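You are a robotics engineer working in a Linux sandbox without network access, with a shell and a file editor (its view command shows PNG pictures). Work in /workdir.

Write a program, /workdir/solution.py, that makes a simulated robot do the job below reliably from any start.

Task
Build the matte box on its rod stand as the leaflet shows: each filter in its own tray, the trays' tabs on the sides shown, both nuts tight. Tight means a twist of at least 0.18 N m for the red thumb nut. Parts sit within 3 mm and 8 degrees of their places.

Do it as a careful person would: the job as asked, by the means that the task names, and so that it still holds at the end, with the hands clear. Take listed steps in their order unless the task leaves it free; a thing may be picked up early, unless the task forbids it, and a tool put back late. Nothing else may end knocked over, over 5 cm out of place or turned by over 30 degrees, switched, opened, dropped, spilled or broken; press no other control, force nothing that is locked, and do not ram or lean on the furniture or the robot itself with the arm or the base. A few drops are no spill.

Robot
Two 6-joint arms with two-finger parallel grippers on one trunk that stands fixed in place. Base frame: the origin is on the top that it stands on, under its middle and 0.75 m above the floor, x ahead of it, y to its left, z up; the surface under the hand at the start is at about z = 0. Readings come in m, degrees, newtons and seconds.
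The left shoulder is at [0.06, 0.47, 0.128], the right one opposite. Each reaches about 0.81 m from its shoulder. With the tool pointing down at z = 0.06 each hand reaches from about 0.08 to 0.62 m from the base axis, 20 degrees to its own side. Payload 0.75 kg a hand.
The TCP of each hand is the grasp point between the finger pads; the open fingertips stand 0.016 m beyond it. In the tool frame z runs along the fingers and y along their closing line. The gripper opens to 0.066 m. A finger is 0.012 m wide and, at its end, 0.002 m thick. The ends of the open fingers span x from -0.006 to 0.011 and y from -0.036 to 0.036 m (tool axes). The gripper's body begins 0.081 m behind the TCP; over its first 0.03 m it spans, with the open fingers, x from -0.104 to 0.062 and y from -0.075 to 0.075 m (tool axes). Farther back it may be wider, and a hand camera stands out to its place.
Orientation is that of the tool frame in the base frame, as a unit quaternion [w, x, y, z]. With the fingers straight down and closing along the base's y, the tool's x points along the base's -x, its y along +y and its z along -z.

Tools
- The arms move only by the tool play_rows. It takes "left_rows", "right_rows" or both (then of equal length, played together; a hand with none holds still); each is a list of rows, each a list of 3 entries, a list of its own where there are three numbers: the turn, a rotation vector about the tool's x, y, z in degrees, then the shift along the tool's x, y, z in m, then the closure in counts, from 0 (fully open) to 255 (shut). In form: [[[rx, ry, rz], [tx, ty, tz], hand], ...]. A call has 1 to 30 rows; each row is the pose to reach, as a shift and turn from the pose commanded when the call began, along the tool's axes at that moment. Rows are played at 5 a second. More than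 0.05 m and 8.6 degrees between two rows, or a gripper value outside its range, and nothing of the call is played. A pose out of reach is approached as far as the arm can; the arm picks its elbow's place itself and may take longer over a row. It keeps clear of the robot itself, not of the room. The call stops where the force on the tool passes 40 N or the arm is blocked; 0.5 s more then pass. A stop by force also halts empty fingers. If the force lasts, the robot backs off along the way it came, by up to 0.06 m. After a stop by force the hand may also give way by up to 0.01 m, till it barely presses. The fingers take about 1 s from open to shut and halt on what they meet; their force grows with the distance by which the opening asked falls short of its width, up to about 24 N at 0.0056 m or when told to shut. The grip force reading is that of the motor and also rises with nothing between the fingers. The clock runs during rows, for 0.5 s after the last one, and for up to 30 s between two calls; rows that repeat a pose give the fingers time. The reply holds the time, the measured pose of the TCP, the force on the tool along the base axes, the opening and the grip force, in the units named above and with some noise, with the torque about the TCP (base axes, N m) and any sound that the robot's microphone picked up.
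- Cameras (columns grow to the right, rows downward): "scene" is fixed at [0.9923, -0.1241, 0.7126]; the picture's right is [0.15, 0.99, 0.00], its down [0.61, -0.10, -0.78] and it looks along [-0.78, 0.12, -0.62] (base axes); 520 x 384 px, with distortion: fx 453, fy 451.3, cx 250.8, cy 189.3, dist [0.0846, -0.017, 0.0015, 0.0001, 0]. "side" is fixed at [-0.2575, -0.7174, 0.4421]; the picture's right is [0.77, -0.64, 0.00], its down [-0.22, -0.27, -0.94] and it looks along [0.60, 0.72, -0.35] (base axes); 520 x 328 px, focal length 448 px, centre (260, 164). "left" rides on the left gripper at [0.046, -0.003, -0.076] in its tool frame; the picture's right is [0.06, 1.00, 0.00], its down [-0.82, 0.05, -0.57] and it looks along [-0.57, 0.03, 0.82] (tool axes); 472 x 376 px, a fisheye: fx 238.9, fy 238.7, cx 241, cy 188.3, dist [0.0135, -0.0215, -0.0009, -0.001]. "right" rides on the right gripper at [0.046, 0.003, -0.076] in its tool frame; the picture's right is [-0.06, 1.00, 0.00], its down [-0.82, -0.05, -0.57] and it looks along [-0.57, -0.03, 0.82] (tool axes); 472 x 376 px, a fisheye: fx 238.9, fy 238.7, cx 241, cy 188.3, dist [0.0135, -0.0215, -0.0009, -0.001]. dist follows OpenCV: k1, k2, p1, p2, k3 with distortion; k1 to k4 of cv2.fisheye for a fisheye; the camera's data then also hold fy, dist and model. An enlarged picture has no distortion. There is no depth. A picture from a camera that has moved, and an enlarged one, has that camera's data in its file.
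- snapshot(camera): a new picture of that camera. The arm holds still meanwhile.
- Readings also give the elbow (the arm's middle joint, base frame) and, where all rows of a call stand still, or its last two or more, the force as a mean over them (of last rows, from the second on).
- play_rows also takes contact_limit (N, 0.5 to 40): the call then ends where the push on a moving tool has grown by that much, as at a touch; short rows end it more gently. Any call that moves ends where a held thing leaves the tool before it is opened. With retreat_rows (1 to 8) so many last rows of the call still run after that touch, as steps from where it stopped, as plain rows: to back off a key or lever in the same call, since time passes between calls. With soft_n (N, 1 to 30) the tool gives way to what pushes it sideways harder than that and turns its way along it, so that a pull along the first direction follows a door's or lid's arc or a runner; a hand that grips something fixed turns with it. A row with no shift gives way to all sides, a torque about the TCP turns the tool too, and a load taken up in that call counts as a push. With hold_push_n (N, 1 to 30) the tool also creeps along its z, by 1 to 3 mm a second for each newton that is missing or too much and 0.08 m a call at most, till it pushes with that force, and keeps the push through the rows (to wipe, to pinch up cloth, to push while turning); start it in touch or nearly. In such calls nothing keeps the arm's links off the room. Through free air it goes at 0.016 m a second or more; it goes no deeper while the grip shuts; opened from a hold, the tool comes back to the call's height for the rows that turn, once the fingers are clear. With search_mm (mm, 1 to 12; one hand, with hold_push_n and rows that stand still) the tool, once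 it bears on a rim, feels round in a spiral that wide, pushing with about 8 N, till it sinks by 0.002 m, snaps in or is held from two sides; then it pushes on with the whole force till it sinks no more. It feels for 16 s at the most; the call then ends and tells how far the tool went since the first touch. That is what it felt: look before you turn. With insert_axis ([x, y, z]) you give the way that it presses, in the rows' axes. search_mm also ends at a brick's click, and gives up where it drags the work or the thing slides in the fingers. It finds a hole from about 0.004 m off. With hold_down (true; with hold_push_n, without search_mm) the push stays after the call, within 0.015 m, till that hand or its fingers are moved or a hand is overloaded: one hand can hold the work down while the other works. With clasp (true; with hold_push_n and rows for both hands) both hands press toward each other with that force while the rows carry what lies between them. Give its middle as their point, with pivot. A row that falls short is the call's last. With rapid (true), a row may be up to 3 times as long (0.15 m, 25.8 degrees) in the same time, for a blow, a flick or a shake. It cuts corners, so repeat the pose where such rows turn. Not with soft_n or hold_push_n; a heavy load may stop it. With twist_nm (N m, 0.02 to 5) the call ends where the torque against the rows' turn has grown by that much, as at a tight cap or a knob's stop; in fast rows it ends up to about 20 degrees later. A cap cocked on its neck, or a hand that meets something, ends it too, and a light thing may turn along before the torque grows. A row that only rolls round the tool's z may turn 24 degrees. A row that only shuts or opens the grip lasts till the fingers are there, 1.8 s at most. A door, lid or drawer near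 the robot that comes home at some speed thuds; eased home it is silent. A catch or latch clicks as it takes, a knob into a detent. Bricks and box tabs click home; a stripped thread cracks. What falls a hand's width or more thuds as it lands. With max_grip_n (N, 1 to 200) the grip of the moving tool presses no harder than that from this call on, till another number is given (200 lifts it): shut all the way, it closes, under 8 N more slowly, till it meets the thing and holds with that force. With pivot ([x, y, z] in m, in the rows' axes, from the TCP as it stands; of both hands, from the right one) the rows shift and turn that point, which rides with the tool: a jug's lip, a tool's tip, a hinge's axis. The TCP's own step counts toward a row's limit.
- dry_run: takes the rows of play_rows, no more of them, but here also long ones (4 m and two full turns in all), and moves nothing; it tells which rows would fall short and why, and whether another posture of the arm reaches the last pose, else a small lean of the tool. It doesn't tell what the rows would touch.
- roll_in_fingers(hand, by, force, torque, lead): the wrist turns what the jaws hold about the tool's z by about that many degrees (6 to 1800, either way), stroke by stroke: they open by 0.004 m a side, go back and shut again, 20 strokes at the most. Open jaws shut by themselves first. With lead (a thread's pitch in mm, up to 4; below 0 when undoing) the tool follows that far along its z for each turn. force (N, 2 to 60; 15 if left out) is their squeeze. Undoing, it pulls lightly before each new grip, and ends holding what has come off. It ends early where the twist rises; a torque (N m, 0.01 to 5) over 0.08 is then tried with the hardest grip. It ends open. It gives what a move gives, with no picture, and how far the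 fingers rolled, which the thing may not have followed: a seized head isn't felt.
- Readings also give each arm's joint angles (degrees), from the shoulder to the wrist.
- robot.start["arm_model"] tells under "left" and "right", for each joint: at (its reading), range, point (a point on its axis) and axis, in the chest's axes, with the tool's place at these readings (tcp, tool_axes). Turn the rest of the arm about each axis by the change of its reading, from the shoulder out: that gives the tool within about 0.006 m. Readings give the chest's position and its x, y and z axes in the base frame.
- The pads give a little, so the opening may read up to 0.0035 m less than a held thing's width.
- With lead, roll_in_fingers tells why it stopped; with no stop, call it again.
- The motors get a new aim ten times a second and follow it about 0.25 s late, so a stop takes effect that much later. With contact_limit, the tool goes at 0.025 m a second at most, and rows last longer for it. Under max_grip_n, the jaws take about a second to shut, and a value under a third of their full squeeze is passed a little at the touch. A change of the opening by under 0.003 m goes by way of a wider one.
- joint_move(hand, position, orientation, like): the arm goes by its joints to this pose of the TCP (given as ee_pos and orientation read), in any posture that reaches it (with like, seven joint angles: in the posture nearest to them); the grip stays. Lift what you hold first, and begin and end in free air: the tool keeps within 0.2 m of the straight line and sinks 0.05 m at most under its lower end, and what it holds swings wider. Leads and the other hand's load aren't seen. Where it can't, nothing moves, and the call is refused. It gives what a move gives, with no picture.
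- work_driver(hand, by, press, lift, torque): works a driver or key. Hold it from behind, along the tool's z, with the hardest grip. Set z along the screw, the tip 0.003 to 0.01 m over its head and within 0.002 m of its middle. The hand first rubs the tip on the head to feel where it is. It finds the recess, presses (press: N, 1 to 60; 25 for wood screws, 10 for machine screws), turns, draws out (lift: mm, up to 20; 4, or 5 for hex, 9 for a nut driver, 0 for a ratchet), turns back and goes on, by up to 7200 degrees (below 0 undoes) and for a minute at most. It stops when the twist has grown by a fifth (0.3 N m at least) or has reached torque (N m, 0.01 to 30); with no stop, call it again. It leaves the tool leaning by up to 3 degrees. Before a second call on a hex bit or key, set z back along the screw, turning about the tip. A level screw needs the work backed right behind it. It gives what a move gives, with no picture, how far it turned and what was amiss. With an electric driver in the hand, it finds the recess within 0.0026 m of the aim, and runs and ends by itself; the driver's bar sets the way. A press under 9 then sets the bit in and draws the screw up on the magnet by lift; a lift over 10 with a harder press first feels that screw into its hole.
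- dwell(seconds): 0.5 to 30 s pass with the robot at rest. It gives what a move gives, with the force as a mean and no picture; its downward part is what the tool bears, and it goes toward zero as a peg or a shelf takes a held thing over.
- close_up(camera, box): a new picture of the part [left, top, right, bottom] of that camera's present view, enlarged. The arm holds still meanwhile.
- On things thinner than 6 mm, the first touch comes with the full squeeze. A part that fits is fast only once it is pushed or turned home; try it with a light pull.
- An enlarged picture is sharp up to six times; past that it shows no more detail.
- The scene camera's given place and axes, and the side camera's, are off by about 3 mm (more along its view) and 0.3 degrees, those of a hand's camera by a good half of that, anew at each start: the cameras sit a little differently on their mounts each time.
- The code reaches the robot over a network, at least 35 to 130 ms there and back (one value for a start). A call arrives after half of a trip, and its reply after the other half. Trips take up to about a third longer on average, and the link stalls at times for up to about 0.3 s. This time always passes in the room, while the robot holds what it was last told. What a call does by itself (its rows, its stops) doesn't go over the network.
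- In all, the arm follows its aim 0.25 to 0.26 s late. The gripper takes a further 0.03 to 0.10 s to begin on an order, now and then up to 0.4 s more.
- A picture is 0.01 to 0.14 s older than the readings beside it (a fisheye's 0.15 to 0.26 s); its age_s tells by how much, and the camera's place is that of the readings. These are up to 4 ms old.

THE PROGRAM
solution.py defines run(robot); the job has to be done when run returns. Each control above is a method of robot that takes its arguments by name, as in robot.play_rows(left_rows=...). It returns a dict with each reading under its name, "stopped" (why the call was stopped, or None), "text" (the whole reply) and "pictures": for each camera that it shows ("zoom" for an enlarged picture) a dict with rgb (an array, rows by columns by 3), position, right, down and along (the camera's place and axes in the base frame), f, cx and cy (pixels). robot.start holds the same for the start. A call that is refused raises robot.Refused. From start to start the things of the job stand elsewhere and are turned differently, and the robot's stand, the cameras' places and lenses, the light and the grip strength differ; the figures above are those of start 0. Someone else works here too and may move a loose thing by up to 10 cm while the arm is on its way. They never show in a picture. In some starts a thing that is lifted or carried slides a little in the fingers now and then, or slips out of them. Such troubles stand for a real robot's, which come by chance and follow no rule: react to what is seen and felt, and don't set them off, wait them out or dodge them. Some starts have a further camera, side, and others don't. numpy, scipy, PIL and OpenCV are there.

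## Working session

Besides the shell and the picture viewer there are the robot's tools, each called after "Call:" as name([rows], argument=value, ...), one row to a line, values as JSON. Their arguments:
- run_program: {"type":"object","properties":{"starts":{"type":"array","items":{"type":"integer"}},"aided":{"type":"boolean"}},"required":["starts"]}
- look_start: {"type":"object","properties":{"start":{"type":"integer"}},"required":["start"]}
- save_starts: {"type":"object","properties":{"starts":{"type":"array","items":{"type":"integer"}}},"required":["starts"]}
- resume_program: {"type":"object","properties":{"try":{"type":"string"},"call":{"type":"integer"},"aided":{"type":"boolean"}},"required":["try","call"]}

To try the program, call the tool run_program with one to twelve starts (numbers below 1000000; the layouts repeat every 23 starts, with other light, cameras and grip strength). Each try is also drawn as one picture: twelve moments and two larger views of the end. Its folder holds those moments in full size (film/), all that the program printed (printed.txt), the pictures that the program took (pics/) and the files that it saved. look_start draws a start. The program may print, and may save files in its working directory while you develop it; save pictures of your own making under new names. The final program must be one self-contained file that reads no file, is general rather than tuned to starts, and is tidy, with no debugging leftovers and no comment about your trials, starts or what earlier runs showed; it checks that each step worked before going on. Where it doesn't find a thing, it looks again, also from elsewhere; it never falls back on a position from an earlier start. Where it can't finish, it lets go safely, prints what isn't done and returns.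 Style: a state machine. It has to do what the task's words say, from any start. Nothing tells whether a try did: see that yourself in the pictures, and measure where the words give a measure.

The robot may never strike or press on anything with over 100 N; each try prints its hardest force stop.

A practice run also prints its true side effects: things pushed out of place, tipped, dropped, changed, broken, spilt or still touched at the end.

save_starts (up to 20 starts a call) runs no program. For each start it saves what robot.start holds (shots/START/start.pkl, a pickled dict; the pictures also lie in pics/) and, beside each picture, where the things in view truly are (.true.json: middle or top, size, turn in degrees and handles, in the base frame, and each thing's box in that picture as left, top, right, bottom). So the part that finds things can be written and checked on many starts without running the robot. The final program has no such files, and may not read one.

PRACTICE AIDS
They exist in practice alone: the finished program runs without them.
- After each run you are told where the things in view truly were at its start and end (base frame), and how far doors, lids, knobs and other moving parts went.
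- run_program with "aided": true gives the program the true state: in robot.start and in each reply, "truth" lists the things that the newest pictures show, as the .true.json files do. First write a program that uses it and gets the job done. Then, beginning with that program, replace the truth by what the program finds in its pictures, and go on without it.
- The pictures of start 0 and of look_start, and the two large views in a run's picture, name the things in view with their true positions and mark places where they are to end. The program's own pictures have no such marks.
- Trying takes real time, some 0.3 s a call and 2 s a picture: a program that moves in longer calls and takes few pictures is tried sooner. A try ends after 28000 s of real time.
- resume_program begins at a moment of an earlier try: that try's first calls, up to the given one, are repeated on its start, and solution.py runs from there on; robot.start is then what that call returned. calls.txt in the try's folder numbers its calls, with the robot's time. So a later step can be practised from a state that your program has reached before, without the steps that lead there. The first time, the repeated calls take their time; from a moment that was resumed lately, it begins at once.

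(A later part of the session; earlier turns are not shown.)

```bash
cd /workdir; cat src/g_world.py
```

```text
# ---------------------------------------------------------------- the world: things, free ways and looks

DOWN = np.diag([-1.0, 1.0, -1.0])
UNKNOWN = Shape([box(-340, 160, -450, 450, -400, 140)])


class Thing:
    """A shape that lies on the board, sits in a part or rides on a hand. A firm one is known well enough to steer by."""

    def __init__(self, name, shape, T=None, firm=False):
        self.name, self.shape, self.firm = name, shape, firm
        self.link, self.parent, self.grip = None if T is None else Link(T), None, None
        self.last_seen, self.misses = None, []

    @property
    def holder(self):
        return self.parent if isinstance(self.parent, Arm) else None

    @property
    def chain(self):
        return (self.parent.chain if self.parent else []) + [self.link]

    @property
    def T(self):
        return self.parent.T @ self.link.T if self.parent else self.link.T

    @property
    def middle(self):
        return apply(self.T, self.shape.middle)

    def put(self, T, parent=None):
        self.link, self.parent = Link(inv(parent.T) @ T if parent else T), parent

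    def lose(self):
        self.last_seen, self.link, self.parent, self.firm = self.middle, None, None, False


def on_board(x, y, degrees=-90):
    return shift(x * MM, y * MM, 0) @ turn("z", degrees)


def ground(points, rim=0.0):
    """The height of the board or the table under these points."""
    return np.where((np.abs(points[..., :2]) < BOARD.high[:2] + rim).all(-1), 0.0, TABLE)


class Obstacles:
    def __init__(self, solids):
        self.shapes = [shape for shape, _ in solids]
        self.backs = [inv(T) for _, T in solids]
        self.middles = np.array([apply(T, shape.middle) for shape, T in solids])
        self.radii = np.array([shape.radius for shape in self.shapes])

    def clearance(self, solids, enough=0.03):
        for shape, T in solids:
            enough = min(enough, apply(T, shape.points)[:, 2].min() - TABLE)
            middle = apply(T, shape.middle)
            for k in np.flatnonzero(np.linalg.norm(self.middles - middle, axis=1) - self.radii < shape.radius + enough):
                other, inside = self.shapes[k], apply(self.backs[k], middle)
                if np.linalg.norm(inside - np.clip(inside, other.low, other.high)) < shape.radius + enough:
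                    enough = clearance(shape, other, self.backs[k] @ T, enough)
        return enough


class World(Driver):
    """Knows where things are, keeps the arms clear of them, and looks at them."""

    def __init__(self, robot):
        super().__init__(robot)
        self.board = Thing("board", BOARD, np.eye(4), True)
        self.stand = Thing("rod stand", STAND, on_board(-110, -5), True)
        self.leaflet = Thing("leaflet", LEAFLET, np.eye(4), True)
        self.blue = Thing("blue tray", TRAY, on_board(-160, 150), True)
        self.yellow = Thing("yellow tray", TRAY, on_board(-160, 208, 90), True)
        self.orange = Thing("orange filter", FILTER, on_board(-160, 262), True)
        self.grey = Thing("grey filter", FILTER, on_board(-160, 312), True)
        self.housing, self.hood, self.flag = Thing("housing", HOUSING), Thing("hood", HOOD), Thing("flag", FLAG)
        self.nuts = [Thing("first nut", NUT), Thing("second nut", NUT)]
        self.racks = {thing: Thing("rack", TRAY_RACK if thing.shape is TRAY else FILTER_RACK, thing.T, True)
                      for thing in (self.blue, self.yellow, self.orange, self.grey)}
        self.everything = [self.board, self.stand, self.leaflet, self.blue, self.yellow, self.orange, self.grey,
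                           self.housing, self.hood, self.flag, *self.nuts, *self.racks.values(),
                           Thing("flag holder", FLAG_HOLDER, on_board(10, -235.2), True),
                           Thing("flag rest", FLAG_REST, on_board(10, -295.4), True)]

    @property
    def things(self):
        return [thing for thing in self.everything if thing.link is not None]

    @property
    def trunk(self):
        return [(ARM_BASE, arm.base @ shift(*arm.kin.shoulder)) for arm in self.arms] + [(POLE, self.left.base)]

    def other(self, arm):
        return self.right if arm is self.left else self.left

    def held(self, arm):
        return next((thing for thing in self.everything if thing.holder is arm), None)

    # ---- free ways

    def obstacles(self, arm, without=(), alone=False, more=()):
        other = self.other(arm)
        solids = [(t.shape, t.T) for t in self.things if t.holder is not arm and t not in without and not (alone and t.holder)]
        solids += [(POLE_GUARD if shape is POLE else ARM_BASE_GUARD, T) for shape, T in self.trunk]
        if any(thing.link is None and thing.last_seen is None for thing in (self.housing, self.hood)):
            solids.append((UNKNOWN, np.eye(4)))
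        return Obstacles(solids + list(more) + ([] if alone else other.parts(other.now, other.width)))

    def moving(self, arm, q, width=None, load=True):
        """What moves with the hand, but for the upper arm."""
        solids = arm.parts(q, arm.width if width is None else width)[:4]
        return solids + [(t.shape, solids[2][1] @ t.link.T) for t in self.things if load and t.holder is arm]

    def between(self, arm, a, b, step=(0.012, 5)):
        distance, angle = gap(arm.model(a), arm.model(b))
        n = 1 + int(max(distance / step[0], angle / step[1], np.abs(b - a).max() / DEG / step[1]))
        return [a + (b - a) * k / n for k in range(1, n + 1)]

    def route(self, arm, goal, margin=0.025, widening=0.25):
        """The corners of a free way from the present posture to another, or None. Its margin is less near its ends."""
        obstacles, ends = self.obstacles(arm), [arm.now, goal]
        places = np.array([arm.model(q)[:3, 3] for q in ends])
        room = np.array([obstacles.clearance(self.moving(arm, q)) for q in ends]) - 3 * MM

        def free(q):
            need = min(margin, (room + widening * np.linalg.norm(places - arm.model(q)[:3, 3], axis=1)).min())
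            return arm.kin.ease(q) > -3 and obstacles.clearance(self.moving(arm, q), need + MM) >= need

        nodes, known, random = list(ends), {}, np.random.default_rng(1)
        for attempt in range(6):
            while True:
                costs = np.linalg.norm((np.array(nodes)[:, None] - np.array(nodes)) * (1, 1, 1, 0.5, 0.5, 0.2), axis=2) + 0.05
                for (i, j), is_free in known.items():
                    costs[i, j] = costs[j, i] = costs[i, j] if is_free else 0
                before = dijkstra(costs, indices=0, return_predecessors=True)[1]
                if before[1] < 0:
                    break
                way = [1]
                while way[0]:
                    way.insert(0, before[way[0]])
                for i, j in zip(way, way[1:]):
                    if (i, j) not in known:
                        known[i, j] = known[j, i] = all(free(q) for q in random.permutation(self.between(arm, nodes[i], nodes[j])))
                    if not known[i, j]:
                        break
                else:
                    return [nodes[k] for k in way[1:]]
            poses = [shift(0, 0, 0.04 * (attempt + 1)) @ arm.model(q) for q in ends]
            poses += [arm.model(q) @ shift(0, 0, -0.04 * (attempt + 1)) for q in ends]
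            for _ in range(10):
                T = arm.model(ends[0] + (ends[1] - ends[0]) * random.choice([0, 0, 1, 1, random.random()]))
                inward = unit((apply(arm.base, arm.kin.shoulder) - T[:3, 3]) * (1, 1, 0))
                way = UP * random.uniform(0.03, 0.2) + inward * random.uniform(0, 0.1) + random.normal(0, 0.02 * attempt, 3)
                poses.append(shift(*way) @ T)
            nodes += [q for q in (arm.posture_for(T, exact=False) for T in poses) if q is not None and free(q)]
        return self.route(arm, goal, 0.015, 0.03) if widening > 0.1 else None

    def travel(self, arm, goal, pace=1.0):
        """Goes to a posture by a free way; tells whether it got there."""
        corners = self.route(arm, goal)
        if corners is None:
            return False
        if arm.drift > 8:
            self.anchor(arm)
        arm.bias = np.zeros(6)
        path = [q for a, b in zip([arm.now] + corners, corners) for q in self.between(arm, a, b, (0.035 * pace, 7 * pace))]
        done = self.follow(arm, path)
        return bool(done and gap(arm.T, arm.pose_at(goal))[0] < 0.02)

    def slide(self, arm, T, step=0.01, **options):
        """Moves the tool along a straight line."""
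        here = arm.T
        distance, angle = gap(here, T)
        n = 1 + int(max(distance / step, angle / 4))
        path = [arm.posture_for(blend(here, T, k / n)) for k in range(1, n + 1)]
        return all(q is not None for q in path) and self.follow(arm, path, exact=True, **options)

    def park(self, arm):
        """Folds the arm back over its own base."""
        side = np.sign(arm.kin.shoulder[1])
        postures = [np.array([side * waist, -35, 100, 0, 100, 0]) * DEG for waist in (10, 45, 80)]
        if min(np.abs(q - arm.now).max() for q in postures) < 5 * DEG:
            return True
        obstacles = self.obstacles(arm)
        return any(obstacles.clearance(self.moving(arm, q)) > 0.02 and self.travel(arm, q) for q in postures)

    def visit(self, arm, goal):
        """Travels; the other arm makes way if need be."""
        other = self.other(arm)
        if goal is None:
            return False
        crowded = Obstacles(other.parts(other.now, other.width)).clearance(self.moving(arm, goal)[2:4], 0.03) < 0.025
        if self.held(other) is None and (crowded or self.route(arm, goal) is None):
            self.park(other)
        return self.travel(arm, goal)

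    # ---- looks

    def view_posture(self, arm, point, wishes, seen=None, but=None, avoid=()):
        """The first posture from which the camera sees a point. A wish is (heading, dip, distance, roll)."""
        other = self.other(arm)
        busy = self.held(other) is not None
        obstacles = self.obstacles(arm, alone=not busy, more=avoid)
        solids = [(t.shape, t.T) for t in self.things if t not in (self.board, but)] + other.parts(other.now, other.width) * busy
        best = (0.3, None)
        for azimuth, dip, distance, roll in wishes:
            sight = turn("z", azimuth) @ turn("y", dip)
            R = (sight @ turn("x", roll) @ turn("y", -70))[:3, :3] @ DOWN
            eye = point - distance * sight[:3, 0]
            q = arm.posture_for(pose(R, eye - R @ arm.mount.T[:3, 3]), exact=False)
            if arm.kin.ease(q) < 4:
                continue
            shown = np.ones(1 if seen is None else len(seen), bool)
            for shape, T in solids if seen is not None else ():
                shown &= ~shape.blocks(apply(inv(T), seen), apply(inv(T), eye))
            if shown.mean() > best[0] and obstacles.clearance(self.moving(arm, q, OPEN)) >= 0.025:
                best = (shown.mean(), q)
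                if shown.mean() > 0.8:
                    break
        return best[1]

    def bodies(self, fitted):
        bodies = [Body(t.shape, t.chain, t.firm or t in fitted) for t in self.things]
        for arm in self.arms:
            bodies += [Body(shape, [arm.tool, Link(inv(arm.model(arm.q)) @ T)], False) for shape, T in arm.parts(arm.q, arm.width)]
        bodies += [Body(shape, [Link(T)], False) for shape, T in self.trunk]
        return bodies

    def picture(self, arm, data, fitted=()):
        arm.read(arm.now, camera_pose(data) @ inv(arm.given_mount), 1.0)
        picture = Picture(data, [arm.tool, arm.mount], self.bodies(fitted))
        picture.arm, picture.tool = arm, arm.tool
        return picture

    def snapshot(self, arm, fitted=()):
        return self.picture(arm, self.call("snapshot", camera=arm.name)["pictures"][arm.name], fitted)

    def close_up(self, arm, points, fitted=()):
        """An enlarged picture of the region of these points, or None if they lie outside the view."""
        view = Picture(arm.lens, [Link(arm.tool.T), arm.mount])
        uv = view.pixels(points)
        uv = uv[view.inside(uv, 0)]
        if not len(uv):
            return None
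        half = np.clip(np.ptp(uv, axis=0).max() / 2 + 6, 38, view.size.min() / 2 - 2)
        u, v = np.clip((uv.min(0) + uv.max(0)) / 2, half + 1, view.size - half - 1)
        reply = self.call("close_up", camera=arm.name, box=[int(u - half), int(v - half), int(u + half), int(v + half)])
        return self.picture(arm, reply["pictures"]["zoom"], fitted)

    def learn(self, fit):
        """Keeps what a fit tells of the hands' true poses."""
        for arm in self.arms:
            if arm.tool in fit.columns:
                spread = fit.spread(arm.tool)
                arm.last_fix = (arm.q, arm.tool.T, spread)
                if spread[:3].max() < 2.5 and spread[3:].max() < 0.5:
                    k, axes = fit.columns[arm.tool], np.kron(np.eye(2), arm.tool.T[:3, :3])
                    covariance = axes @ fit.covariance[k:k + 6, k:k + 6] @ axes.T + np.diag(np.r_[[1.2] * 3, [0.25] * 3] * UNITS) ** 2
                    apart = [fix for fix in arm.fixes if np.abs(fix[0] - arm.q).max() > 4 * DEG]
                    arm.fixes = apart[-30:] + [(arm.q, arm.tool.T, np.linalg.inv(covariance))]
        calibrate(self.arms)

    def orient(self, arm):
        """Takes a picture and finds the hand's true pose from the firm things in it."""
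        picture, tool, rough = self.snapshot(arm), arm.tool, arm.spread[1] > 0.9
        fit = None if rough else Fit([picture], (4, 2.5, 1.5, 1), 7)
        if rough or fit.merit() < 0.55:
            starts = [tool.T] * (not rough)
            for degrees, tolerance in ((8, 6), (3, 3)) if rough else ((2, 3),):
                tool.T = tool.expected
                aim_camera(picture, tool, degrees, np.arange(-(degrees // 3), degrees // 3 + 1) * 3, tolerance)
                starts.append(tool.T)
            fit = best_fit([picture], tool, starts, (6, 4, 2.5, 1.5, 1), 7, shakes=(12, 6) if rough else ())
        picture.sure = fit.merit() > (0.55 if rough else 0.42)
        note("orient", picture, fit)
        if picture.sure:
            self.learn(fit)
        else:
            tool.T = tool.expected
        return picture

    def fit_mount(self, arm):
        """Finds how the camera sits on the hand from the fingers in its picture."""
        arm.mount.trust(((1.4, 1.4, 2.5), 0.2))
        picture = Picture(arm.lens, [arm.mount], [Body(FINGERS[s], [Link(shift(0, s * arm.width / 2, 0))]) for s in SIDES])
        marks, maps = marks_of([picture], 3), picture.orientation_maps(4)
        points = np.vstack([apply(inv(arm.mount.T) @ m.body.T, m.points[m.outline]) for m in marks])
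        bins = direction_bins(np.vstack([m.project()[1][m.outline] for m in marks]))
        shifts = np.array(list(product(range(-5, 6), range(-5, 6), (-4, 0, 4)))) * MM
        u, v = np.round(picture.lens(points - shifts[:, None])).astype(int).transpose(2, 0, 1)
        arm.mount.T = arm.mount.T @ shift(*shifts[maps[bins, v, u].sum(1).argmax()])
        Fit([picture], (3, 2, 1, 1), 3)
        arm.mount.trust(None)

    def find_board(self):
        """The likely places of the robot in the board's frame, from the fixed cameras; the best first."""
        place, cameras = Link(np.eye(4)), [name for name in ("scene", "side") if name in self.robot.start["pictures"]]
        bodies = [Body(t.shape, [place, t.link], t.firm) for t in self.things]
        for arm in self.arms:
            bodies += [Body(shape, [Link(inv(arm.base) @ T)], False) for shape, T in arm.parts(arm.now, arm.width)]
        shots = [self.call("snapshot", camera=name)["pictures"][name] for name in cameras]
        pictures = [Picture(data, [Link(camera_pose(data))], bodies) for data in shots]
        poses = [shift(x, y, -TABLE) @ turn("z", a) for x in (0.33, 0.48) for y in (-0.15, 0, 0.15) for a in range(-16, 17, 4)]
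        guesses = []
        for T in distinct(search(pictures, place, poses, 0.16, 0.005, 4), 0.03, 5, 3):
            place.T = T
            place.trust(((20, 20, 1), (0.1, 0.1, 3)))
            guesses.append((Fit(pictures, (4, 2.5, 1.5)).support(width=1.8)[0], inv(place.T)))
        return [T for _, T in sorted(guesses, key=lambda guess: -guess[0])]

    def rebase(self, base):
        for arm in self.arms:
            arm.base, arm.offsets, arm.fixes, arm.last_fix = base, np.zeros(6), [], None
            arm.doubt = np.diag(np.r_[np.array([8, 8, 1, 0.1, 0.1, 0.5]) * UNITS, JOINT_SPREAD] ** 2)
            arm.renew()
```

```bash
cd /workdir; cat src/gg_find.py; cat dev/run.py
```

```text
# ---------------------------------------------------------------- finding the loose things

BENCH = (-0.33, 0.15, -0.43, 0.43)
POSTURES = {HOUSING: [np.eye(4)], HOOD: [np.eye(4)], FLAG: [turn("y", a) for a in (0, 24, 35)],
            TRAY: [turn("y", a) for a in (0, 90, -90)], FILTER: [turn("y", a) for a in (0, 90)],
            NUT: [np.eye(4), turn("y", 180)] + [turn("z", a) @ turn("y", b) for b in (90, 55, 25) for a in range(0, 360, 45)]}


def lying(shape, R, x, y):
    """The pose of a shape that is turned so and touches the ground with its middle over this place."""
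    T = shift(x, y) @ R @ shift(*-shape.middle)
    points = apply(T, shape.samples)
    return shift(0, 0, (ground(points) - points[:, 2]).max()) @ T


def settled(shape, T):
    """The pose put exactly on the ground, and level if it is nearly so."""
    level = lean(T) < (6 if shape is NUT else 2.5)
    return lying(shape, turn("z", heading(T)) if level else pose(T[:3, :3]), *apply(T, shape.middle)[:2])


def on_level(picture, uv, height):
    """Where the rays through these pixels meet a level plane."""
    rays, eye = picture.rays(uv), picture.T[:3, 3]
    return eye + rays * ((eye[2] - height) / np.maximum(-rays[:, 2:], 0.05))


def mask_known(picture):
    """Leaves free those pixels that show neither a known thing nor the far room."""
    width, height = picture.size
    uv = np.stack(np.meshgrid(np.arange(1.5, width, 4), np.arange(1.5, height, 4)), -1)
    points = on_level(picture, uv, MM)
    free = picture.inside(uv.reshape(-1, 2), 1) & (np.linalg.norm(points - picture.T[:3, 3], axis=1) < 0.75)
    free[free] = ~picture.hidden(points[free])
    picture.free = np.kron(free.reshape(uv.shape[:2]), np.ones((4, 4), bool))[:height, :width]


def strange_edges(picture):
    """Points just over the board at which the picture shows an edge that nothing known explains."""
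    edges = cv2.Canny(picture.image.astype(np.uint8), 45, 90) > 0
    v, u = np.nonzero(edges & (cv2.erode(picture.free.astype(np.uint8), np.ones((7, 7), np.uint8), borderValue=0) > 0))
    uv = np.c_[np.r_[0, u], np.r_[0, v]]
    rim = np.abs((np.abs(on_level(picture, uv, -4 * MM)[:, :2]) - BOARD.high[:2]).max(1)) < 0.012
    return on_level(picture, uv, 0.035)[~rim]


def red_pixels(picture):
    r, g, b = picture.image.transpose(2, 0, 1)
    return (r - g > 0.27 * r + 8) & (g - b < 0.4 * (r - g))


def silhouette(picture, shape, T):
    mask = np.zeros(picture.rgb.shape[:2], np.uint8)
    for piece in shape.pieces:
        cv2.fillConvexPoly(mask, cv2.convexHull(np.round(picture.pixels(apply(T, piece.points))).astype(np.int32)), 1)
    return mask > 0


class Finder(World):
    def cells(self, x0, x1, y0, y1, step=0.03):
        """Places just over the ground at which a loose thing could lie."""
        cells = np.array(list(product(np.arange(x0, x1, step), np.arange(y0, y1, step), [0.015])))
        solids = [(t.shape, t.T) for t in self.things if t is not self.board] + self.trunk
        return cells[np.min([shape.distance(apply(inv(T), cells)) for shape, T in solids], 0) > 5 * MM]

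    def outlooks(self, arm, cells, reach):
        """Postures high over the table, each with the cells that the camera sees from there."""
        obstacles, shoulder = self.obstacles(arm, alone=True), apply(arm.base, arm.kin.shoulder)
        things = [Body(t.shape, [Link(t.T)]) for t in self.things if t is not self.board and t.holder is None]
        for azimuth, out, leaning in product(range(-100, 101, 20), (0.14, 0.24, 0.34, 0.44, 0.52), (0, 25)):
            T = shift(*shoulder[:2], 0.235) @ turn("z", azimuth) @ shift(out) @ turn("y", -leaning) @ pose(DOWN)
            q = arm.posture_for(T, exact=False)
            if arm.kin.ease(q) > 4 and obstacles.clearance(self.moving(arm, q, OPEN, load=False)) >= 0.025:
                fingers = [Body(shape, [Link(P)]) for shape, P in arm.parts(q, OPEN)[:2]]
                view = Picture(arm.lens, [Link(T), arm.mount], things + fingers)
                seen = view.inside(view.pixels(cells), 25) & (np.linalg.norm(cells - view.T[:3, 3], axis=1) < reach)
                seen[seen] = ~view.hidden(cells[seen])
                yield arm, q, seen

    def scan(self, cells, pictures, reach, most):
        """Adds pictures from new places above until most of these cells have been seen."""
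        need = np.ones(len(cells), bool)
        options = [option for arm in self.arms if not self.held(arm) for option in self.outlooks(arm, cells, reach)]
        for _ in range(most):
            options = [(arm, q, seen) for arm, q, seen in options if (need & seen).mean() > 0.02
                       and all(gap(arm.model(q) @ arm.mount.T, p.T)[0] > 0.07 for p in pictures)]
            if not options or need.mean() < 0.1:
                break
            gains = [(need & seen).sum() * (1 - 0.08 * np.abs(q - arm.now).max()) for arm, q, seen in options]
            arm, q, seen = options.pop(int(np.argmax(gains)))
            self.grip(arm, OPEN)
            if self.visit(arm, q):
                picture = self.orient(arm)
                picture.chain = [Link(arm.tool.T, (1.5, 0.3) if picture.sure else arm.spread), arm.mount]
                pictures.append(picture)
                note("scan", picture)
                need[seen] &= picture.hidden(cells[seen])

    def busy_tiles(self, pictures, region):
        """The middles of the tiles of a region that show strange edges, those with the most first."""
        x0, x1, y0, y1 = region
        tiles = np.array(list(product(np.arange(x0 + 0.045, x1, 0.09), np.arange(y0 + 0.045, y1, 0.09))))
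        lengths = np.zeros(len(tiles))
        for picture in pictures:
            mask_known(picture)
            points = strange_edges(picture)
            pitch = np.linalg.norm(points - picture.T[:3, 3], axis=1) / picture.focal[0]
            nearness = np.exp(-(np.linalg.norm(tiles[:, None] - points[:, :2], axis=2) / 0.08) ** 4)
            lengths = np.maximum(lengths, nearness @ pitch)
        return [tiles[k] for k in np.argsort(-lengths) if lengths[k] > 0.09]

    def recognise(self, shape, pictures, places, postures):
        """The pose at which a shape fits the pictures best, and how well."""
        link, found = Link(np.eye(4)), []
        others = {p: [Body(b.shape, b.chain, False) for b in p.bodies] for p in pictures}

        def views(point):
            def shown(p):
                u, v = np.clip(p.pixels(around(point, 0.04)) + 0.5, 0, p.size - 1).astype(int).T
                return p.free[v, u].mean() / np.linalg.norm(p.T[:3, 3] - point)
            return [p for p in sorted(pictures, key=shown)[-3:] if shown(p) > 0.5]

        for x, y in places:
            near = views(np.array([x, y, shape.middle[2]]))
            for p in near:
                p.bodies = [Body(shape, [link])]
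            poses = [lying(shape, turn("z", a) @ R, x, y) for R in postures for a in range(0, 360, 12)]
            found += search(near, link, poses, 0.1, 0.005, 6)[:12]
        best = (0.0, None)
        for T in distinct(sorted(found, key=lambda item: -item[0]), 0.02, 20, 5):
            middle = apply(T, shape.middle)
            near = views(middle)
            for p in near:
                p.bodies = others[p] + [Body(shape, [link])]
            link.T = T = lying(shape, pose(T[:3, :3]), *middle[:2])
            link.trust(((15, 15, 8), 8))
            over_edge = np.ptp(ground(apply(T, shape.points), -0.01)) > 0
            tips = [turn(axis, a) for axis in "xy" for a in (-8, 8)] * bool(over_edge)
            starts = [T] + [lying(shape, tip @ pose(T[:3, :3]), *middle[:2]) for tip in tips]
            fit = best_fit(near, link, starts, (7, 4, 2.5, 1.5), 6, enough=0.74)
            note("candidate", link.T, fit.merit(link), fit.support(link))
            best = max(best, (fit.merit(link) * min(1.0, fit.support(link)[1] / 50), link.T), key=lambda item: item[0])
        for p in pictures:
            p.bodies = others[p]
        return best

    def red_places(self, pictures):
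        """Where something red of a nut's size lies; the surest first."""
        sightings = []
        for picture in pictures:
            _, _, stats, centres = cv2.connectedComponentsWithStats((picture.free & red_pixels(picture)).astype(np.uint8))
            for area, centre in zip(stats[1:, cv2.CC_STAT_AREA], centres[1:]):
                point = on_level(picture, centre, 8 * MM + ground(on_level(picture, centre, 8 * MM)))[0]
                distance = np.linalg.norm(point - picture.T[:3, 3])
                size = area * (distance / picture.focal[0]) ** 2 / (np.pi * 0.013 ** 2)
                if 0.2 < size < 2:
                    sightings.append((min(size, 1) / distance, point))
        places = []
        for _, point in sorted(sightings, key=lambda item: -item[0]):
            if all(np.linalg.norm(point - other) > 0.024 for other in places):
                places.append(point)
        return places

    def find(self, things, region):
        """Looks over a region, and again from other places, till these things are found; tells whether all are."""
        pictures, cells = [], self.cells(*region)
        for attempt in range(3):
            self.scan(cells, pictures, 0.38 if attempt else 0.47, 3 if attempt else 7)
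            for thing in things:
                tiles = self.busy_tiles(pictures, region)
                if thing.link is not None:
                    continue
                if thing.shape is NUT:
                    places = [p for p in self.red_places(pictures) if all(
                        np.linalg.norm(p - nut.middle) > 0.024 for nut in self.nuts if nut.link is not None)]
                    merit, T = (1.0, shift(*places[0][:2], ground(places[0]))) if places else (0.0, None)
                else:
                    merit, T = self.recognise(thing.shape, pictures, tiles[:10 + 4 * attempt], POSTURES[thing.shape])
                note("found", thing, merit, T)
                if merit > 0.6:
                    thing.put(settled(thing.shape, T))
                    for picture in pictures:
                        picture.bodies.append(Body(thing.shape, thing.chain, False))
            if all(thing.link is not None for thing in things):
                return True
            tiles, cells = self.busy_tiles(pictures, region)[:5], self.cells(*region)
            if tiles and not attempt and any(t.link is None and t.shape is not NUT for t in things):
                cells = cells[np.linalg.norm(cells[:, None, :2] - tiles, axis=2).min(1) < 0.08]
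        return False

    def look_at(self, thing, dips, distances):
        """Brings a free hand's camera to where it sees a thing; gives that arm, or None."""
        seen = apply(thing.T, thing.shape.middle + 0.4 * (around((0, 0, 0), 1) * (thing.shape.high - thing.shape.low)))
        for arm in sorted(self.arms, key=lambda arm: np.linalg.norm(apply(arm.base, arm.kin.shoulder) - thing.middle)):
            out = thing.middle - apply(arm.base, arm.kin.shoulder)
            wishes = [(np.arctan2(out[1], out[0]) / DEG + swing, dip, distance, 0)
                      for distance in distances for dip in dips for swing in (0, 30, -30, 60, -60, 90, -90)]
            if self.held(arm) is None and self.visit(arm, self.view_posture(arm, thing.middle, wishes, seen, but=thing)):
                self.grip(arm, OPEN)
                return arm
        return None

    def posture_of_nut(self, arm, nut):
        """Finds in a close-up how a nut lies; tells whether it is there."""
        self.orient(arm)
        picture = self.close_up(arm, around(nut.middle, 0.032))
        if picture is None:
            return False
        count, labels, stats, centres = cv2.connectedComponentsWithStats(red_pixels(picture).astype(np.uint8))
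        area = np.pi * (0.013 * picture.focal[0] / np.linalg.norm(nut.middle - picture.T[:3, 3])) ** 2
        blobs = [k for k in range(1, count) if stats[k, cv2.CC_STAT_AREA] > 0.25 * area]
        if not blobs:
            return False
        k = min(blobs, key=lambda k: np.linalg.norm(centres[k] - picture.pixels(nut.middle)))
        blob = cv2.fillConvexPoly(np.zeros(labels.shape, np.uint8), cv2.convexHull(cv2.findNonZero((labels == k).astype(np.uint8))), 1) > 0
        link, found = Link(np.eye(4)), []
        picture.chain = [Link(picture.T)]
        picture.bodies = [Body(b.shape, b.chain, False) for b in picture.bodies if nut.link not in b.chain] + [Body(NUT, [link])]
        for R in POSTURES[NUT]:
            link.T = nut.T
            for _ in range(2):
                link.T = lying(NUT, R, *on_level(picture, centres[k], apply(link.T, NUT.middle)[2])[0, :2])
            link.trust(((5, 5, 1.5), 10), pose(link.T[:3, :3].T, NUT.middle))
            fit = Fit([picture], (14, 8, 4, 2), 7)
            drawn = silhouette(picture, NUT, link.T)
            found.append((fit.merit(link, 2) + (drawn & blob).sum() / (drawn | blob).sum(), link.T))
        merit, T = max(found, key=lambda item: item[0])
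        nut.put(settled(NUT, T))
        note("nut", nut, picture, link, found)
        return merit > 1.2
exec(open('/workdir/dev/cal2.py').read())
import time,traceback
def log(*a):
    with open('log.txt','a') as f: print(*[np.round(x,2) if isinstance(x,(np.ndarray,float,np.floating)) else x for x in a],file=f)
class Spy:
    """numbers and logs the calls"""
    def __init__(s,r): s.r=r; s.start=r.start; s.Refused=r.Refused; s.n=0; s.calls=[]; s.truth={}; s.take(r.start)
    def take(s,rep):
        seen={}
        for t in rep.get('truth') or []: seen[t['name']+('2' if t['name'] in seen else '')]=t
        s.truth.update(seen)
    def __getattr__(s,name):
        def f(**kw):
            rep=getattr(s.r,name)(**kw); s.n+=1; s.take(rep)
            if kw.get('camera') in('scene','side'): EXTRA.setdefault('fixed',[]).append((name,kw,rep['pictures']))
            s.calls.append((name,kw,{k:v for k,v in rep.items() if k not in('pictures',)}))
            for l in rep['text'].split('\n'):
                if any(x in l for x in('sound','heard','crack','click','thud')) and not l.startswith('truth'): log('   #',s.n,'SOUND',l[:150])
            if 'out of reach' in rep['text']: log('   #',s.n,'STOPPED short',[l[60:] for l in rep['text'].split('\n') if 'out of reach' in l])
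            if rep.get('stopped'): log('   #',s.n,name,'STOPPED',rep['stopped'])
            return rep
        return f
SHOTS=[]; EXTRA={}
def keep(p,tag,save=True):
    if p is None: return
    SHOTS.append(dict(tag=tag,arm=p.arm.name,data=p.data,tool=p.tool.T.copy(),mount=p.arm.mount.T.copy(),width=p.arm.width,q=p.arm.now.copy(),
        quality=getattr(p,'quality',None),base=p.arm.base.copy(),offsets=p.arm.offsets.copy(),
        things={t.name:(t.holder.name if t.holder else None,t.T.copy()) for t in W.things}))
    if save: Image.fromarray(overlay(p,1.5 if p.model else 1.5,label=tag)).save('ov%03d.png'%(len(SHOTS)-1))
def tboard(w,name):
    t=w.robot.truth; b=t['matte box kit board']['centre']
    return shift(-b[0],-b[1],-0.011)@tpose(t[name])
def harness(body):
    def run(robot):
        global W
        spy=Spy(robot); W=globals().get("Builder",Hands)(spy); t0=time.time()
        try: body(W)
        except Exception: log(traceback.format_exc()); print(traceback.format_exc()[-600:])
        log('END real %.0f s, robot %.0f s, calls %d'%(time.time()-t0,W.reply.get('time',0),spy.n))
        pickle.dump(dict(shots=SHOTS,calls=spy.calls,start=spy.start,extra=EXTRA),open('recs.pkl','wb'))
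    return run
def begin(w):
    for a in w.arms: w.fit_mount(a)
    w.rebase(w.find_board()[0])
def true_things(w):
    for t,n in((w.housing,'filter housing'),(w.hood,'lens hood'),(w.flag,'top flag'),(w.nuts[0],'red thumb nut'),(w.nuts[1],'red thumb nut2')):
        if n in w.robot.truth: t.put(tboard(w,n))
def go(w,arm,q,tag=''):
    if q is None: log(tag,'no posture'); return False
    t0=time.time(); ok=w.travel(arm,q)
    log(tag,arm.name,'travel',ok,'dq',(arm.now-q)/DEG,'err',pose_error(arm.T,arm.pose_at(q))/UNITS,'%.1fs'%(time.time()-t0)); return ok
def orient(w,arm,tag,fitted=()):
    before=arm.tool.T.copy(); sp=arm.spread; p=w.orient(arm); keep(p,tag)
    log('  orient',len(SHOTS)-1,tag,p.sure,p.quality,'spread',np.array(sp),'moved',pose_error(before,arm.tool.T)/UNITS,'offs',arm.offsets/DEG,'base',tw(inv(arm.base)))
    return p
def ball(P,r): return np.array(P)+r*np.vstack([np.eye(3),-np.eye(3)])
def photo(w,arm,P,az,dip,d,radii,tag,fitted=(),margin=0.02):
    wishes=[(az+da,dip+dd,d+e,ro) for e in(0,.03,.06) for dd in(0,8,16) for da in(0,-12,12) for ro in (0,)]
    if not go(w,arm,w.view_posture(arm,np.array(P),wishes,margin=margin),'%s %d %d'%(tag,az,dip)): return
    orient(w,arm,tag,fitted)
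    for r in radii:
        P2,r=(r if isinstance(r,tuple) else (P,r))
        keep(w.close_up(arm,ball(P2,r),fitted),tag+' zoom')
def recs(n,s): return pickle.load(open('/workdir/runs/%03d_start%d/recs.pkl'%(n,s),'rb'))
def raw(sh,ks,scale=1.0,gamma=0.65,cols=4,out='/workdir/view/a.png'):
    ims=[]
    for k in ks:
        im=(255*(np.asarray(sh[k]['data']['rgb'])/255.)**gamma).astype(np.uint8); im=cv2.resize(im,None,fx=scale,fy=scale,interpolation=cv2.INTER_AREA)
        cv2.putText(im,'%d %s'%(k,sh[k]['tag']),(3,12),cv2.FONT_HERSHEY_SIMPLEX,0.42,(255,255,0),1,cv2.LINE_AA); ims.append(im)
    sheet(ims,out,cols)
def fixed_bodies():
    B=[Body(BOARD,[]),Body(STAND,[Link(on_board(-110,-5))])]
    for y,a,s,r in((150,-90,TRAY,TRAY_RACK),(208,90,TRAY,TRAY_RACK),(262,-90,FILTER,FILTER_RACK),(312,-90,FILTER,FILTER_RACK)):
        B+=[Body(s,[Link(on_board(-160,y,a))]),Body(r,[Link(on_board(-160,y,a))])]
    return B
def mkpics(sh,ks,extra,spread=(2.5,0.5),fixed=True):
    links={}; out=[]
    for k in ks:
        s=sh[k]; j=k
        while sh[j]['tag'].endswith('zoom'): j-=1
        if j not in links: links[j]=Link(sh[j]['tool'],spread)
        l=links[j]; d=Link(inv(sh[j]['tool'])@s['tool']) if j!=k and gap(sh[j]['tool'],s['tool'])[0]<0.0 else Link(np.eye(4))
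        fing=[Body(FINGERS[u],[l,Link(shift(0,u*s['width']/2,0))],False) for u in SIDES]
        p=Picture(s['data'],[l,d,Link(s['mount'])],(fixed_bodies() if fixed else [])+extra+fing); p.k=k; out.append(p)
    return out

def show(w,arm,tag=''):
    r=w.reply; n=arm.name
    log('  ',tag,'#',w.robot.n,'T',tw(arm.T)[:3],'w %.1f'%(arm.width*1000),'g',arm.squeeze,'F',r.get(n+'_mean force',r[n+'_ft_force']),'M',r[n+'_wrist_torque'],'t',r.get('time'))
def text(w): 
    t=w.reply['text']; log('   TEXT',' | '.join(l for l in t.split('\n') if not l.startswith(('left_','right_','chest','time'))))
PINCH=np.array([4.2,0,13])*MM
def grasp(point,closing,approach):
    z,y=unit(approach),unit(closing); R=np.c_[np.cross(y,z),y,z]
    return pose(R,np.array(point)*MM-R@PINCH)
def locate(w,arm,thing,spread,tag='loc'):
    p=orient(w,arm,tag); T0=thing.T.copy()
    z=w.close_up(arm,apply(thing.T,thing.shape.points),[thing]); p.bodies=w.bodies([thing]); thing.link.trust(spread)
    Fit([p],(4,2.5,1.5),5); f=Fit([p,z],(10,6,3,1.5,1),7); w.learn(f); keep(z,tag+' zoom')
    log('  locate',thing.name,f.support(thing.shape),'moved',pose_error(T0,thing.T)/UNITS,'sd',f.spread(thing.link))
    thing.link.trust(None)
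def note(*a):
    if a[0]=='measure':
        _,first,fit,pics=a; k0=len(SHOTS)
        for p in pics: keep(p,first.name+(' zoom' if p.model is None else ''))
        log('  measure',first.name,'#%d'%W.robot.n,'pics %d-%d'%(k0,len(SHOTS)-1),[p.quality for p in pics if p.model],'share %.2f'%fit.share,'moved',tw(inv(first.link.expected)@first.link.T),'sd',fit.spread(first.link) if first.link in fit.columns else None)
    else: log('  ',a[0],'#%d'%W.robot.n,*a[1:])
def verdict(w,thing,name):
    t=w.robot.truth.get(name); 
    if t: log('TRUTH',name,tw(tboard(w,name))[[0,1,2,5]],'tilt',t['tilt'],'believed',tw(thing.T))
```

```bash
cd /workdir; ls runs | sed 's/_start.*//' | sort | uniq -c | awk '{printf "%s:%s ", $2,$1}'; echo; for s in 5 14 8; do echo "--- $s"; grep -E "^==|END" runs/031_start$s/log.txt | awk '{printf "%s %s t%s r%s c%s| ", $2,$3,$(NF-4),$(NF-2),$NF}' | cut -c1-2200; echo; done; grep -h " swing" runs/0[23]*/log.txt | awk '{print $3,$4,$5-$6}' | sort | uniq -c
```

```text
003:1 004:1 005:1 006:1 007:1 008:12 009:1 010:8 011:3 012:2 013:1 014:1 015:1 016:1 017:2 018:1 019:1 020:1 021:4 022:1 023:1 024:1 025:4 026:4 027:4 028:1 029:4 030:4 031:4 
--- 5
CALIBRATE housing t0 r0 c1| SURVEY housing t34 r64 c17| PLAN housing t47 r120 c34| TAKE housing t73 r152 c40| REST housing t94 r174 c42| PLAN housing t120 r207 c45| TAKE housing t120 r216 c51| FIT housing t148 r244 c53| CHECK housing t192 r309 c61| PLAN first t192 r323 c65| TAKE first t192 r324 c66| FIT first t216 r345 c68| RECOVER first t414 r711 c128| FIT first t414 r711 c128| CHECK first t492 r857 c164| SCREW first t492 r865 c167| RECOVER first t1108 r1821 c178| SURVEY first t1108 r1821 c178| PLAN first t1108 r1821 c178| SCREW first t1108 r1821 c178| RECOVER first t1296 r2206 c184| SURVEY first t1296 r2206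 c184| PLAN first t1296 r2206 c184| SCREW first t1296 r2206 c184| RECOVER first t1548 r2596 c190| SURVEY first t1548 r2596 c190| PLAN first t1548 r2596 c190| SCREW first t1548 r2596 c190| PLAN second t1655 r2805 c195| TAKE second t1655 r2806 c196| FIT second t1681 r2837 c198| CHECK second t1730 r2942 c213| SCREW second t1730 r2952 c216| PLAN blue t1989 r3345 c225| TAKE blue t1989 r3345 c225| FIT blue t2016 r3366 c226| CHECK blue t2080 r3462 c236| PLAN grey t2080 r3473 c239| TAKE grey t2080 r3473 c239| PASS grey t2101 r3492 c241| FIT grey t2135 r3536 c248| CHECK grey t2194 r3636 c259| PLAN yellow t2194 r3647 c264| TAKE yellow t2194 r3647 c264| RECOVER yellow t2220 r3669 c266| SURVEY yellow t2220 r3669 c266| PLAN yellow t2220 r3669 c266| TAKE yellow t2220 r3669 c266| FIT yellow t2242 r3694 c268| CHECK yellow t2303 r3807 c282| PLAN orange t2303 r3820 c287| TAKE orange t2303 r3820 c288| PASS orange t2331 r3847 c290| FIT orange t2371 r3892 c294| CHECK orange t2427 r3977 c304| PLAN hood t2427 r3990 c309| TAKE hood t2427 r3990 c309| FIT hood t2451 r4013 c310| CHECK hood t2530 r4164 c323| PLAN flag t2530 r4173 c325| TAKE flag t2530 r4174 c325| FIT flag t2550 r4198 c326| CHECK flag t2587 r4275 c337| PLAN #1321 t2587 r4280 c339| FINISH #1321 t2587 r4280 c339| real 4292 trobot rs, c1324| 

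--- 14
CALIBRATE housing t0 r0 c1| SURVEY housing t34 r66 c18| PLAN housing t51 r125 c35| TAKE housing t74 r152 c41| REST housing t94 r173 c42| PLAN housing t113 r198 c46| TAKE housing t113 r200 c47| FIT housing t138 r227 c51| CHECK housing t212 r353 c67| PLAN first t212 r374 c72| TAKE first t212 r376 c73| FIT first t241 r409 c77| CHECK first t292 r501 c93| SCREW first t292 r511 c96| PLAN second t730 r1091 c109| TAKE second t730 r1091 c110| FIT second t762 r1122 c113| CHECK second t813 r1216 c132| SCREW second t813 r1229 c137| RECOVER second t1088 r1657 c144| SURVEY second t1088 r1657 c144| PLAN second t1088 r1657 c144| SCREW second t1088 r1657 c144| PLAN blue t1140 r1745 c148| TAKE blue t1140 r1745 c148| FIT blue t1168 r1772 c150| CHECK blue t1217 r1860 c159| PLAN grey t1217 r1875 c163| TAKE grey t1217 r1875 c163| PASS grey t1240 r1903 c165| FIT grey t1274 r1957 c170| CHECK grey t1341 r2103 c183| PLAN yellow t1341 r2119 c189| TAKE yellow t1341 r2119 c189| FIT yellow t1378 r2158 c191| CHECK yellow t1433 r2258 c205| PLAN orange t1433 r2269 c208| TAKE orange t1433 r2269 c209| PASS orange t1460 r2295 c212| FIT orange t1493 r2337 c216| CHECK orange t1557 r2444 c229| PLAN hood t1557 r2461 c237| TAKE hood t1557 r2461 c237| FIT hood t1587 r2486 c238| CHECK hood t1637 r2575 c248| PLAN flag t1637 r2584 c251| TAKE flag t1637 r2584 c252| FIT flag t1659 r2609 c254| CHECK flag t1720 r2740 c277| PLAN #809 t1720 r2751 c282| FINISH #809 t1720 r2751 c282| real 2763 trobot rs, c812| 

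--- 8
CALIBRATE housing t0 r0 c1| SURVEY housing t33 r64 c17| PLAN housing t46 r115 c33| TAKE housing t79 r151 c38| REST housing t99 r171 c40| PLAN housing t118 r196 c43| TAKE housing t118 r197 c43| FIT housing t143 r222 c46| CHECK housing t192 r309 c58| PLAN first t192 r322 c61| TAKE first t192 r322 c62| FIT first t217 r345 c64| CHECK first t261 r438 c77| SCREW first t261 r450 c81| PLAN second t764 r1123 c95| TAKE second t764 r1123 c95| FIT second t788 r1144 c98| CHECK second t838 r1232 c108| SCREW second t838 r1239 c111| RECOVER second t1319 r2021 c120| SURVEY second t1319 r2021 c120| PLAN second t1319 r2021 c120| SCREW second t1319 r2021 c120| PLAN blue t1420 r2228 c125| TAKE blue t1420 r2228 c125| FIT blue t1450 r2254 c127| CHECK blue t1504 r2342 c139| PLAN grey t1504 r2352 c144| TAKE grey t1504 r2352 c144| PASS grey t1528 r2374 c146| FIT grey t1562 r2417 c150| CHECK grey t1626 r2521 c163| PLAN yellow t1626 r2533 c168| TAKE yellow t1626 r2533 c168| FIT yellow t1664 r2566 c170| CHECK yellow t1715 r2676 c183| PLAN orange t1715 r2688 c187| TAKE orange t1715 r2688 c187| PASS orange t1742 r2723 c190| FIT orange t1776 r2773 c195| CHECK orange t1872 r2957 c211| PLAN hood t1872 r2968 c214| TAKE hood t1872 r2968 c214| FIT hood t1900 r2993 c216| CHECK hood t1951 r3087 c224| PLAN flag t1951 r3094 c227| TAKE flag t1951 r3095 c227| FIT flag t1974 r3119 c229| CHECK flag t2044 r3245 c243| PLAN #996 t2044 r3255 c246| FINISH #996 t2044 r3255 c246| real 3267 trobot rs, c999| 

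      5 left 20 70
      3 left 20 75
     16 left 20 80
      3 right -14 65
      4 right -14 70
      2 right -20 60
      3 right -20 65
```

```bash
cd /workdir; awk '/== FIT first/{f=1} /== SCREW first/{f=0} f' runs/031_start5/log.txt | grep -E "hover|pecked|lowered" | awk '/hover/{h=$0} /pecked|lowered/{print h " || " $0}' | sed 's/  */ /g' | cut -c1-150; echo; for r in runs/031_start{14,8,11} runs/030_start*; do echo $r; grep -E "^== FIT|pecked" $r/log.txt | awk '/^==/{printf " %s:",$3} /pecked/{printf "x"}'; echo; done
```

```text
 hover #109 [-0.69 0.32 -0.99] || pecked #110 [0. 0.] [ 1.83 -1.8 0.98]
 hover #120 [-0.07 -0.18 0.31] || pecked #121 [1.6 0. ] [ 3.19 -3.2 -0.26]
 hover #130 [ 0.83 -1.22 1.87] || pecked #131 [-1.6 0. ] [0.03 0. 0.01]
 hover #139 [-0.44 0.37 0.17] || pecked #140 [ 0. -1.6] [-0.29 -2.47 0.73]
 hover #149 [ 0.61 -0.32 1.13] || pecked #150 [0. 1.6] [ 2.72 -0.72 0.57]
 hover #159 [ 0.5 0.06 -0.05] || pecked #160 [ 1.6 -1.6] [ 1.25 -4.09 0.67]
 hover #167 [-0.65 -0.57 -0.41] || pecked #168 [-1.6 1.6] [1.96 0.49 0.82]
 hover #176 [-0.23 -0.22 -0.38] || pecked #177 [-1.6 -1.6] [-1.1 -1.39 0.58]
 hover #186 [ 0.54 -0.12 0.05] || pecked #187 [1.6 1.6] [ 3.16 -1.39 0.34]
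 hover #202 [ 0.59 0.28 -0.01] || pecked #203 [0. 0.] [ 2.06 -1.49 0.6 ]
 hover #210 [0.24 0.07 0.89] || pecked #211 [1.6 0. ] [ 3.15 -3.41 0.33]
 hover #219 [-0.56 -0.23 0.3 ] || pecked #220 [-1.6 0. ] [-0.98 0.74 -4.71]
 hover #219 [-0.56 -0.23 0.3 ] || lowered #225 7.0 [-1.22 1.62 -1.04] [-3.0, 4.9, 1.4]

runs/031_start14
 housing:xx first:x second:x blue:x grey:x yellow:x orange:x hood:x flag:x
runs/031_start8
 housing:x first:x second:x blue:x grey:x yellow:x orange:xxx hood:x flag:xx
runs/031_start11
 housing:x first:xx
runs/030_start0

runs/030_start17

runs/030_start18

runs/030_start5
```

```bash
cd /workdir; ls runs/031_start5 | grep -v -E "^(ov|ck)" ; grep -il "moved by\|someone\|somebody" runs/*/*.txt | head; cat dev/sim.py; cat dev/t_plan.py
```

```text
calls.txt
film
film.png
log.txt
pics
printed.txt
recs.pkl
solution.py
exec(open('/workdir/dev/run.py').read())
class FakeRobot:
    def __init__(s,n): s.start=pickle.load(open(f'/workdir/shots/{n}/start.pkl','rb'))
def fake(n,cls=None):
    w=(cls or World)(FakeRobot(n)); t=truth(n); b=t['matte box kit board']['centre']; B=shift(b[0],b[1],0.011)
    w.rebase(inv(B)); w.B=B
    for th,nm in((w.housing,'filter housing'),(w.hood,'lens hood'),(w.flag,'top flag'),(w.nuts[0],'red thumb nut'),(w.nuts[1],'red thumb nut2')):
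        if nm in t: th.put(inv(B)@tpose(t[nm]))
    return w
exec(open('/workdir/dev/sim.py').read())
def d(l): return '--' if l.grip is None else '%s%s%+d:%.0f%s'%(l.arm.name[0],'' if l.kind=='fit' else '>'+l.kind[0],l.grip.leaning,l.merit,'(%d,%d,%d)'%(*(l.goal[:2,3]/MM),heading(l.goal)) if l.kind!='fit' else '')+(' %+d f%d'%(l.then.grip.leaning,abs(wrap(heading(l.then.goal)+90))>90) if l.then else '')
for n in eval(sys.argv[1]):
    w=fake(n,Planner); t0=time.time(); out=[]
    if 'top flag' in truth(n): w.flag.put(lying(FLAG,turn('z',heading(w.flag.T))@turn('y',truth(n)['top flag']['tilt']),*apply(w.flag.T,[0,0,.024])[:2]))
    for t in w.nuts: t.put(lying(NUT,np.eye(4),*t.T[:2,3]))
    for seat in seats_of(w):
        for k in range(2):
            l=w.plan(seat); out.append(seat.thing.name[:3]+' '+d(l))
            if l.kind!='rest': break
            seat.thing.put(l.goal)
        seat.thing.put(seat.T)
    print(n,np.round(w.B[:2,3]*1000),'|'.join(out),'%.0fs'%(time.time()-t0),flush=True)
```

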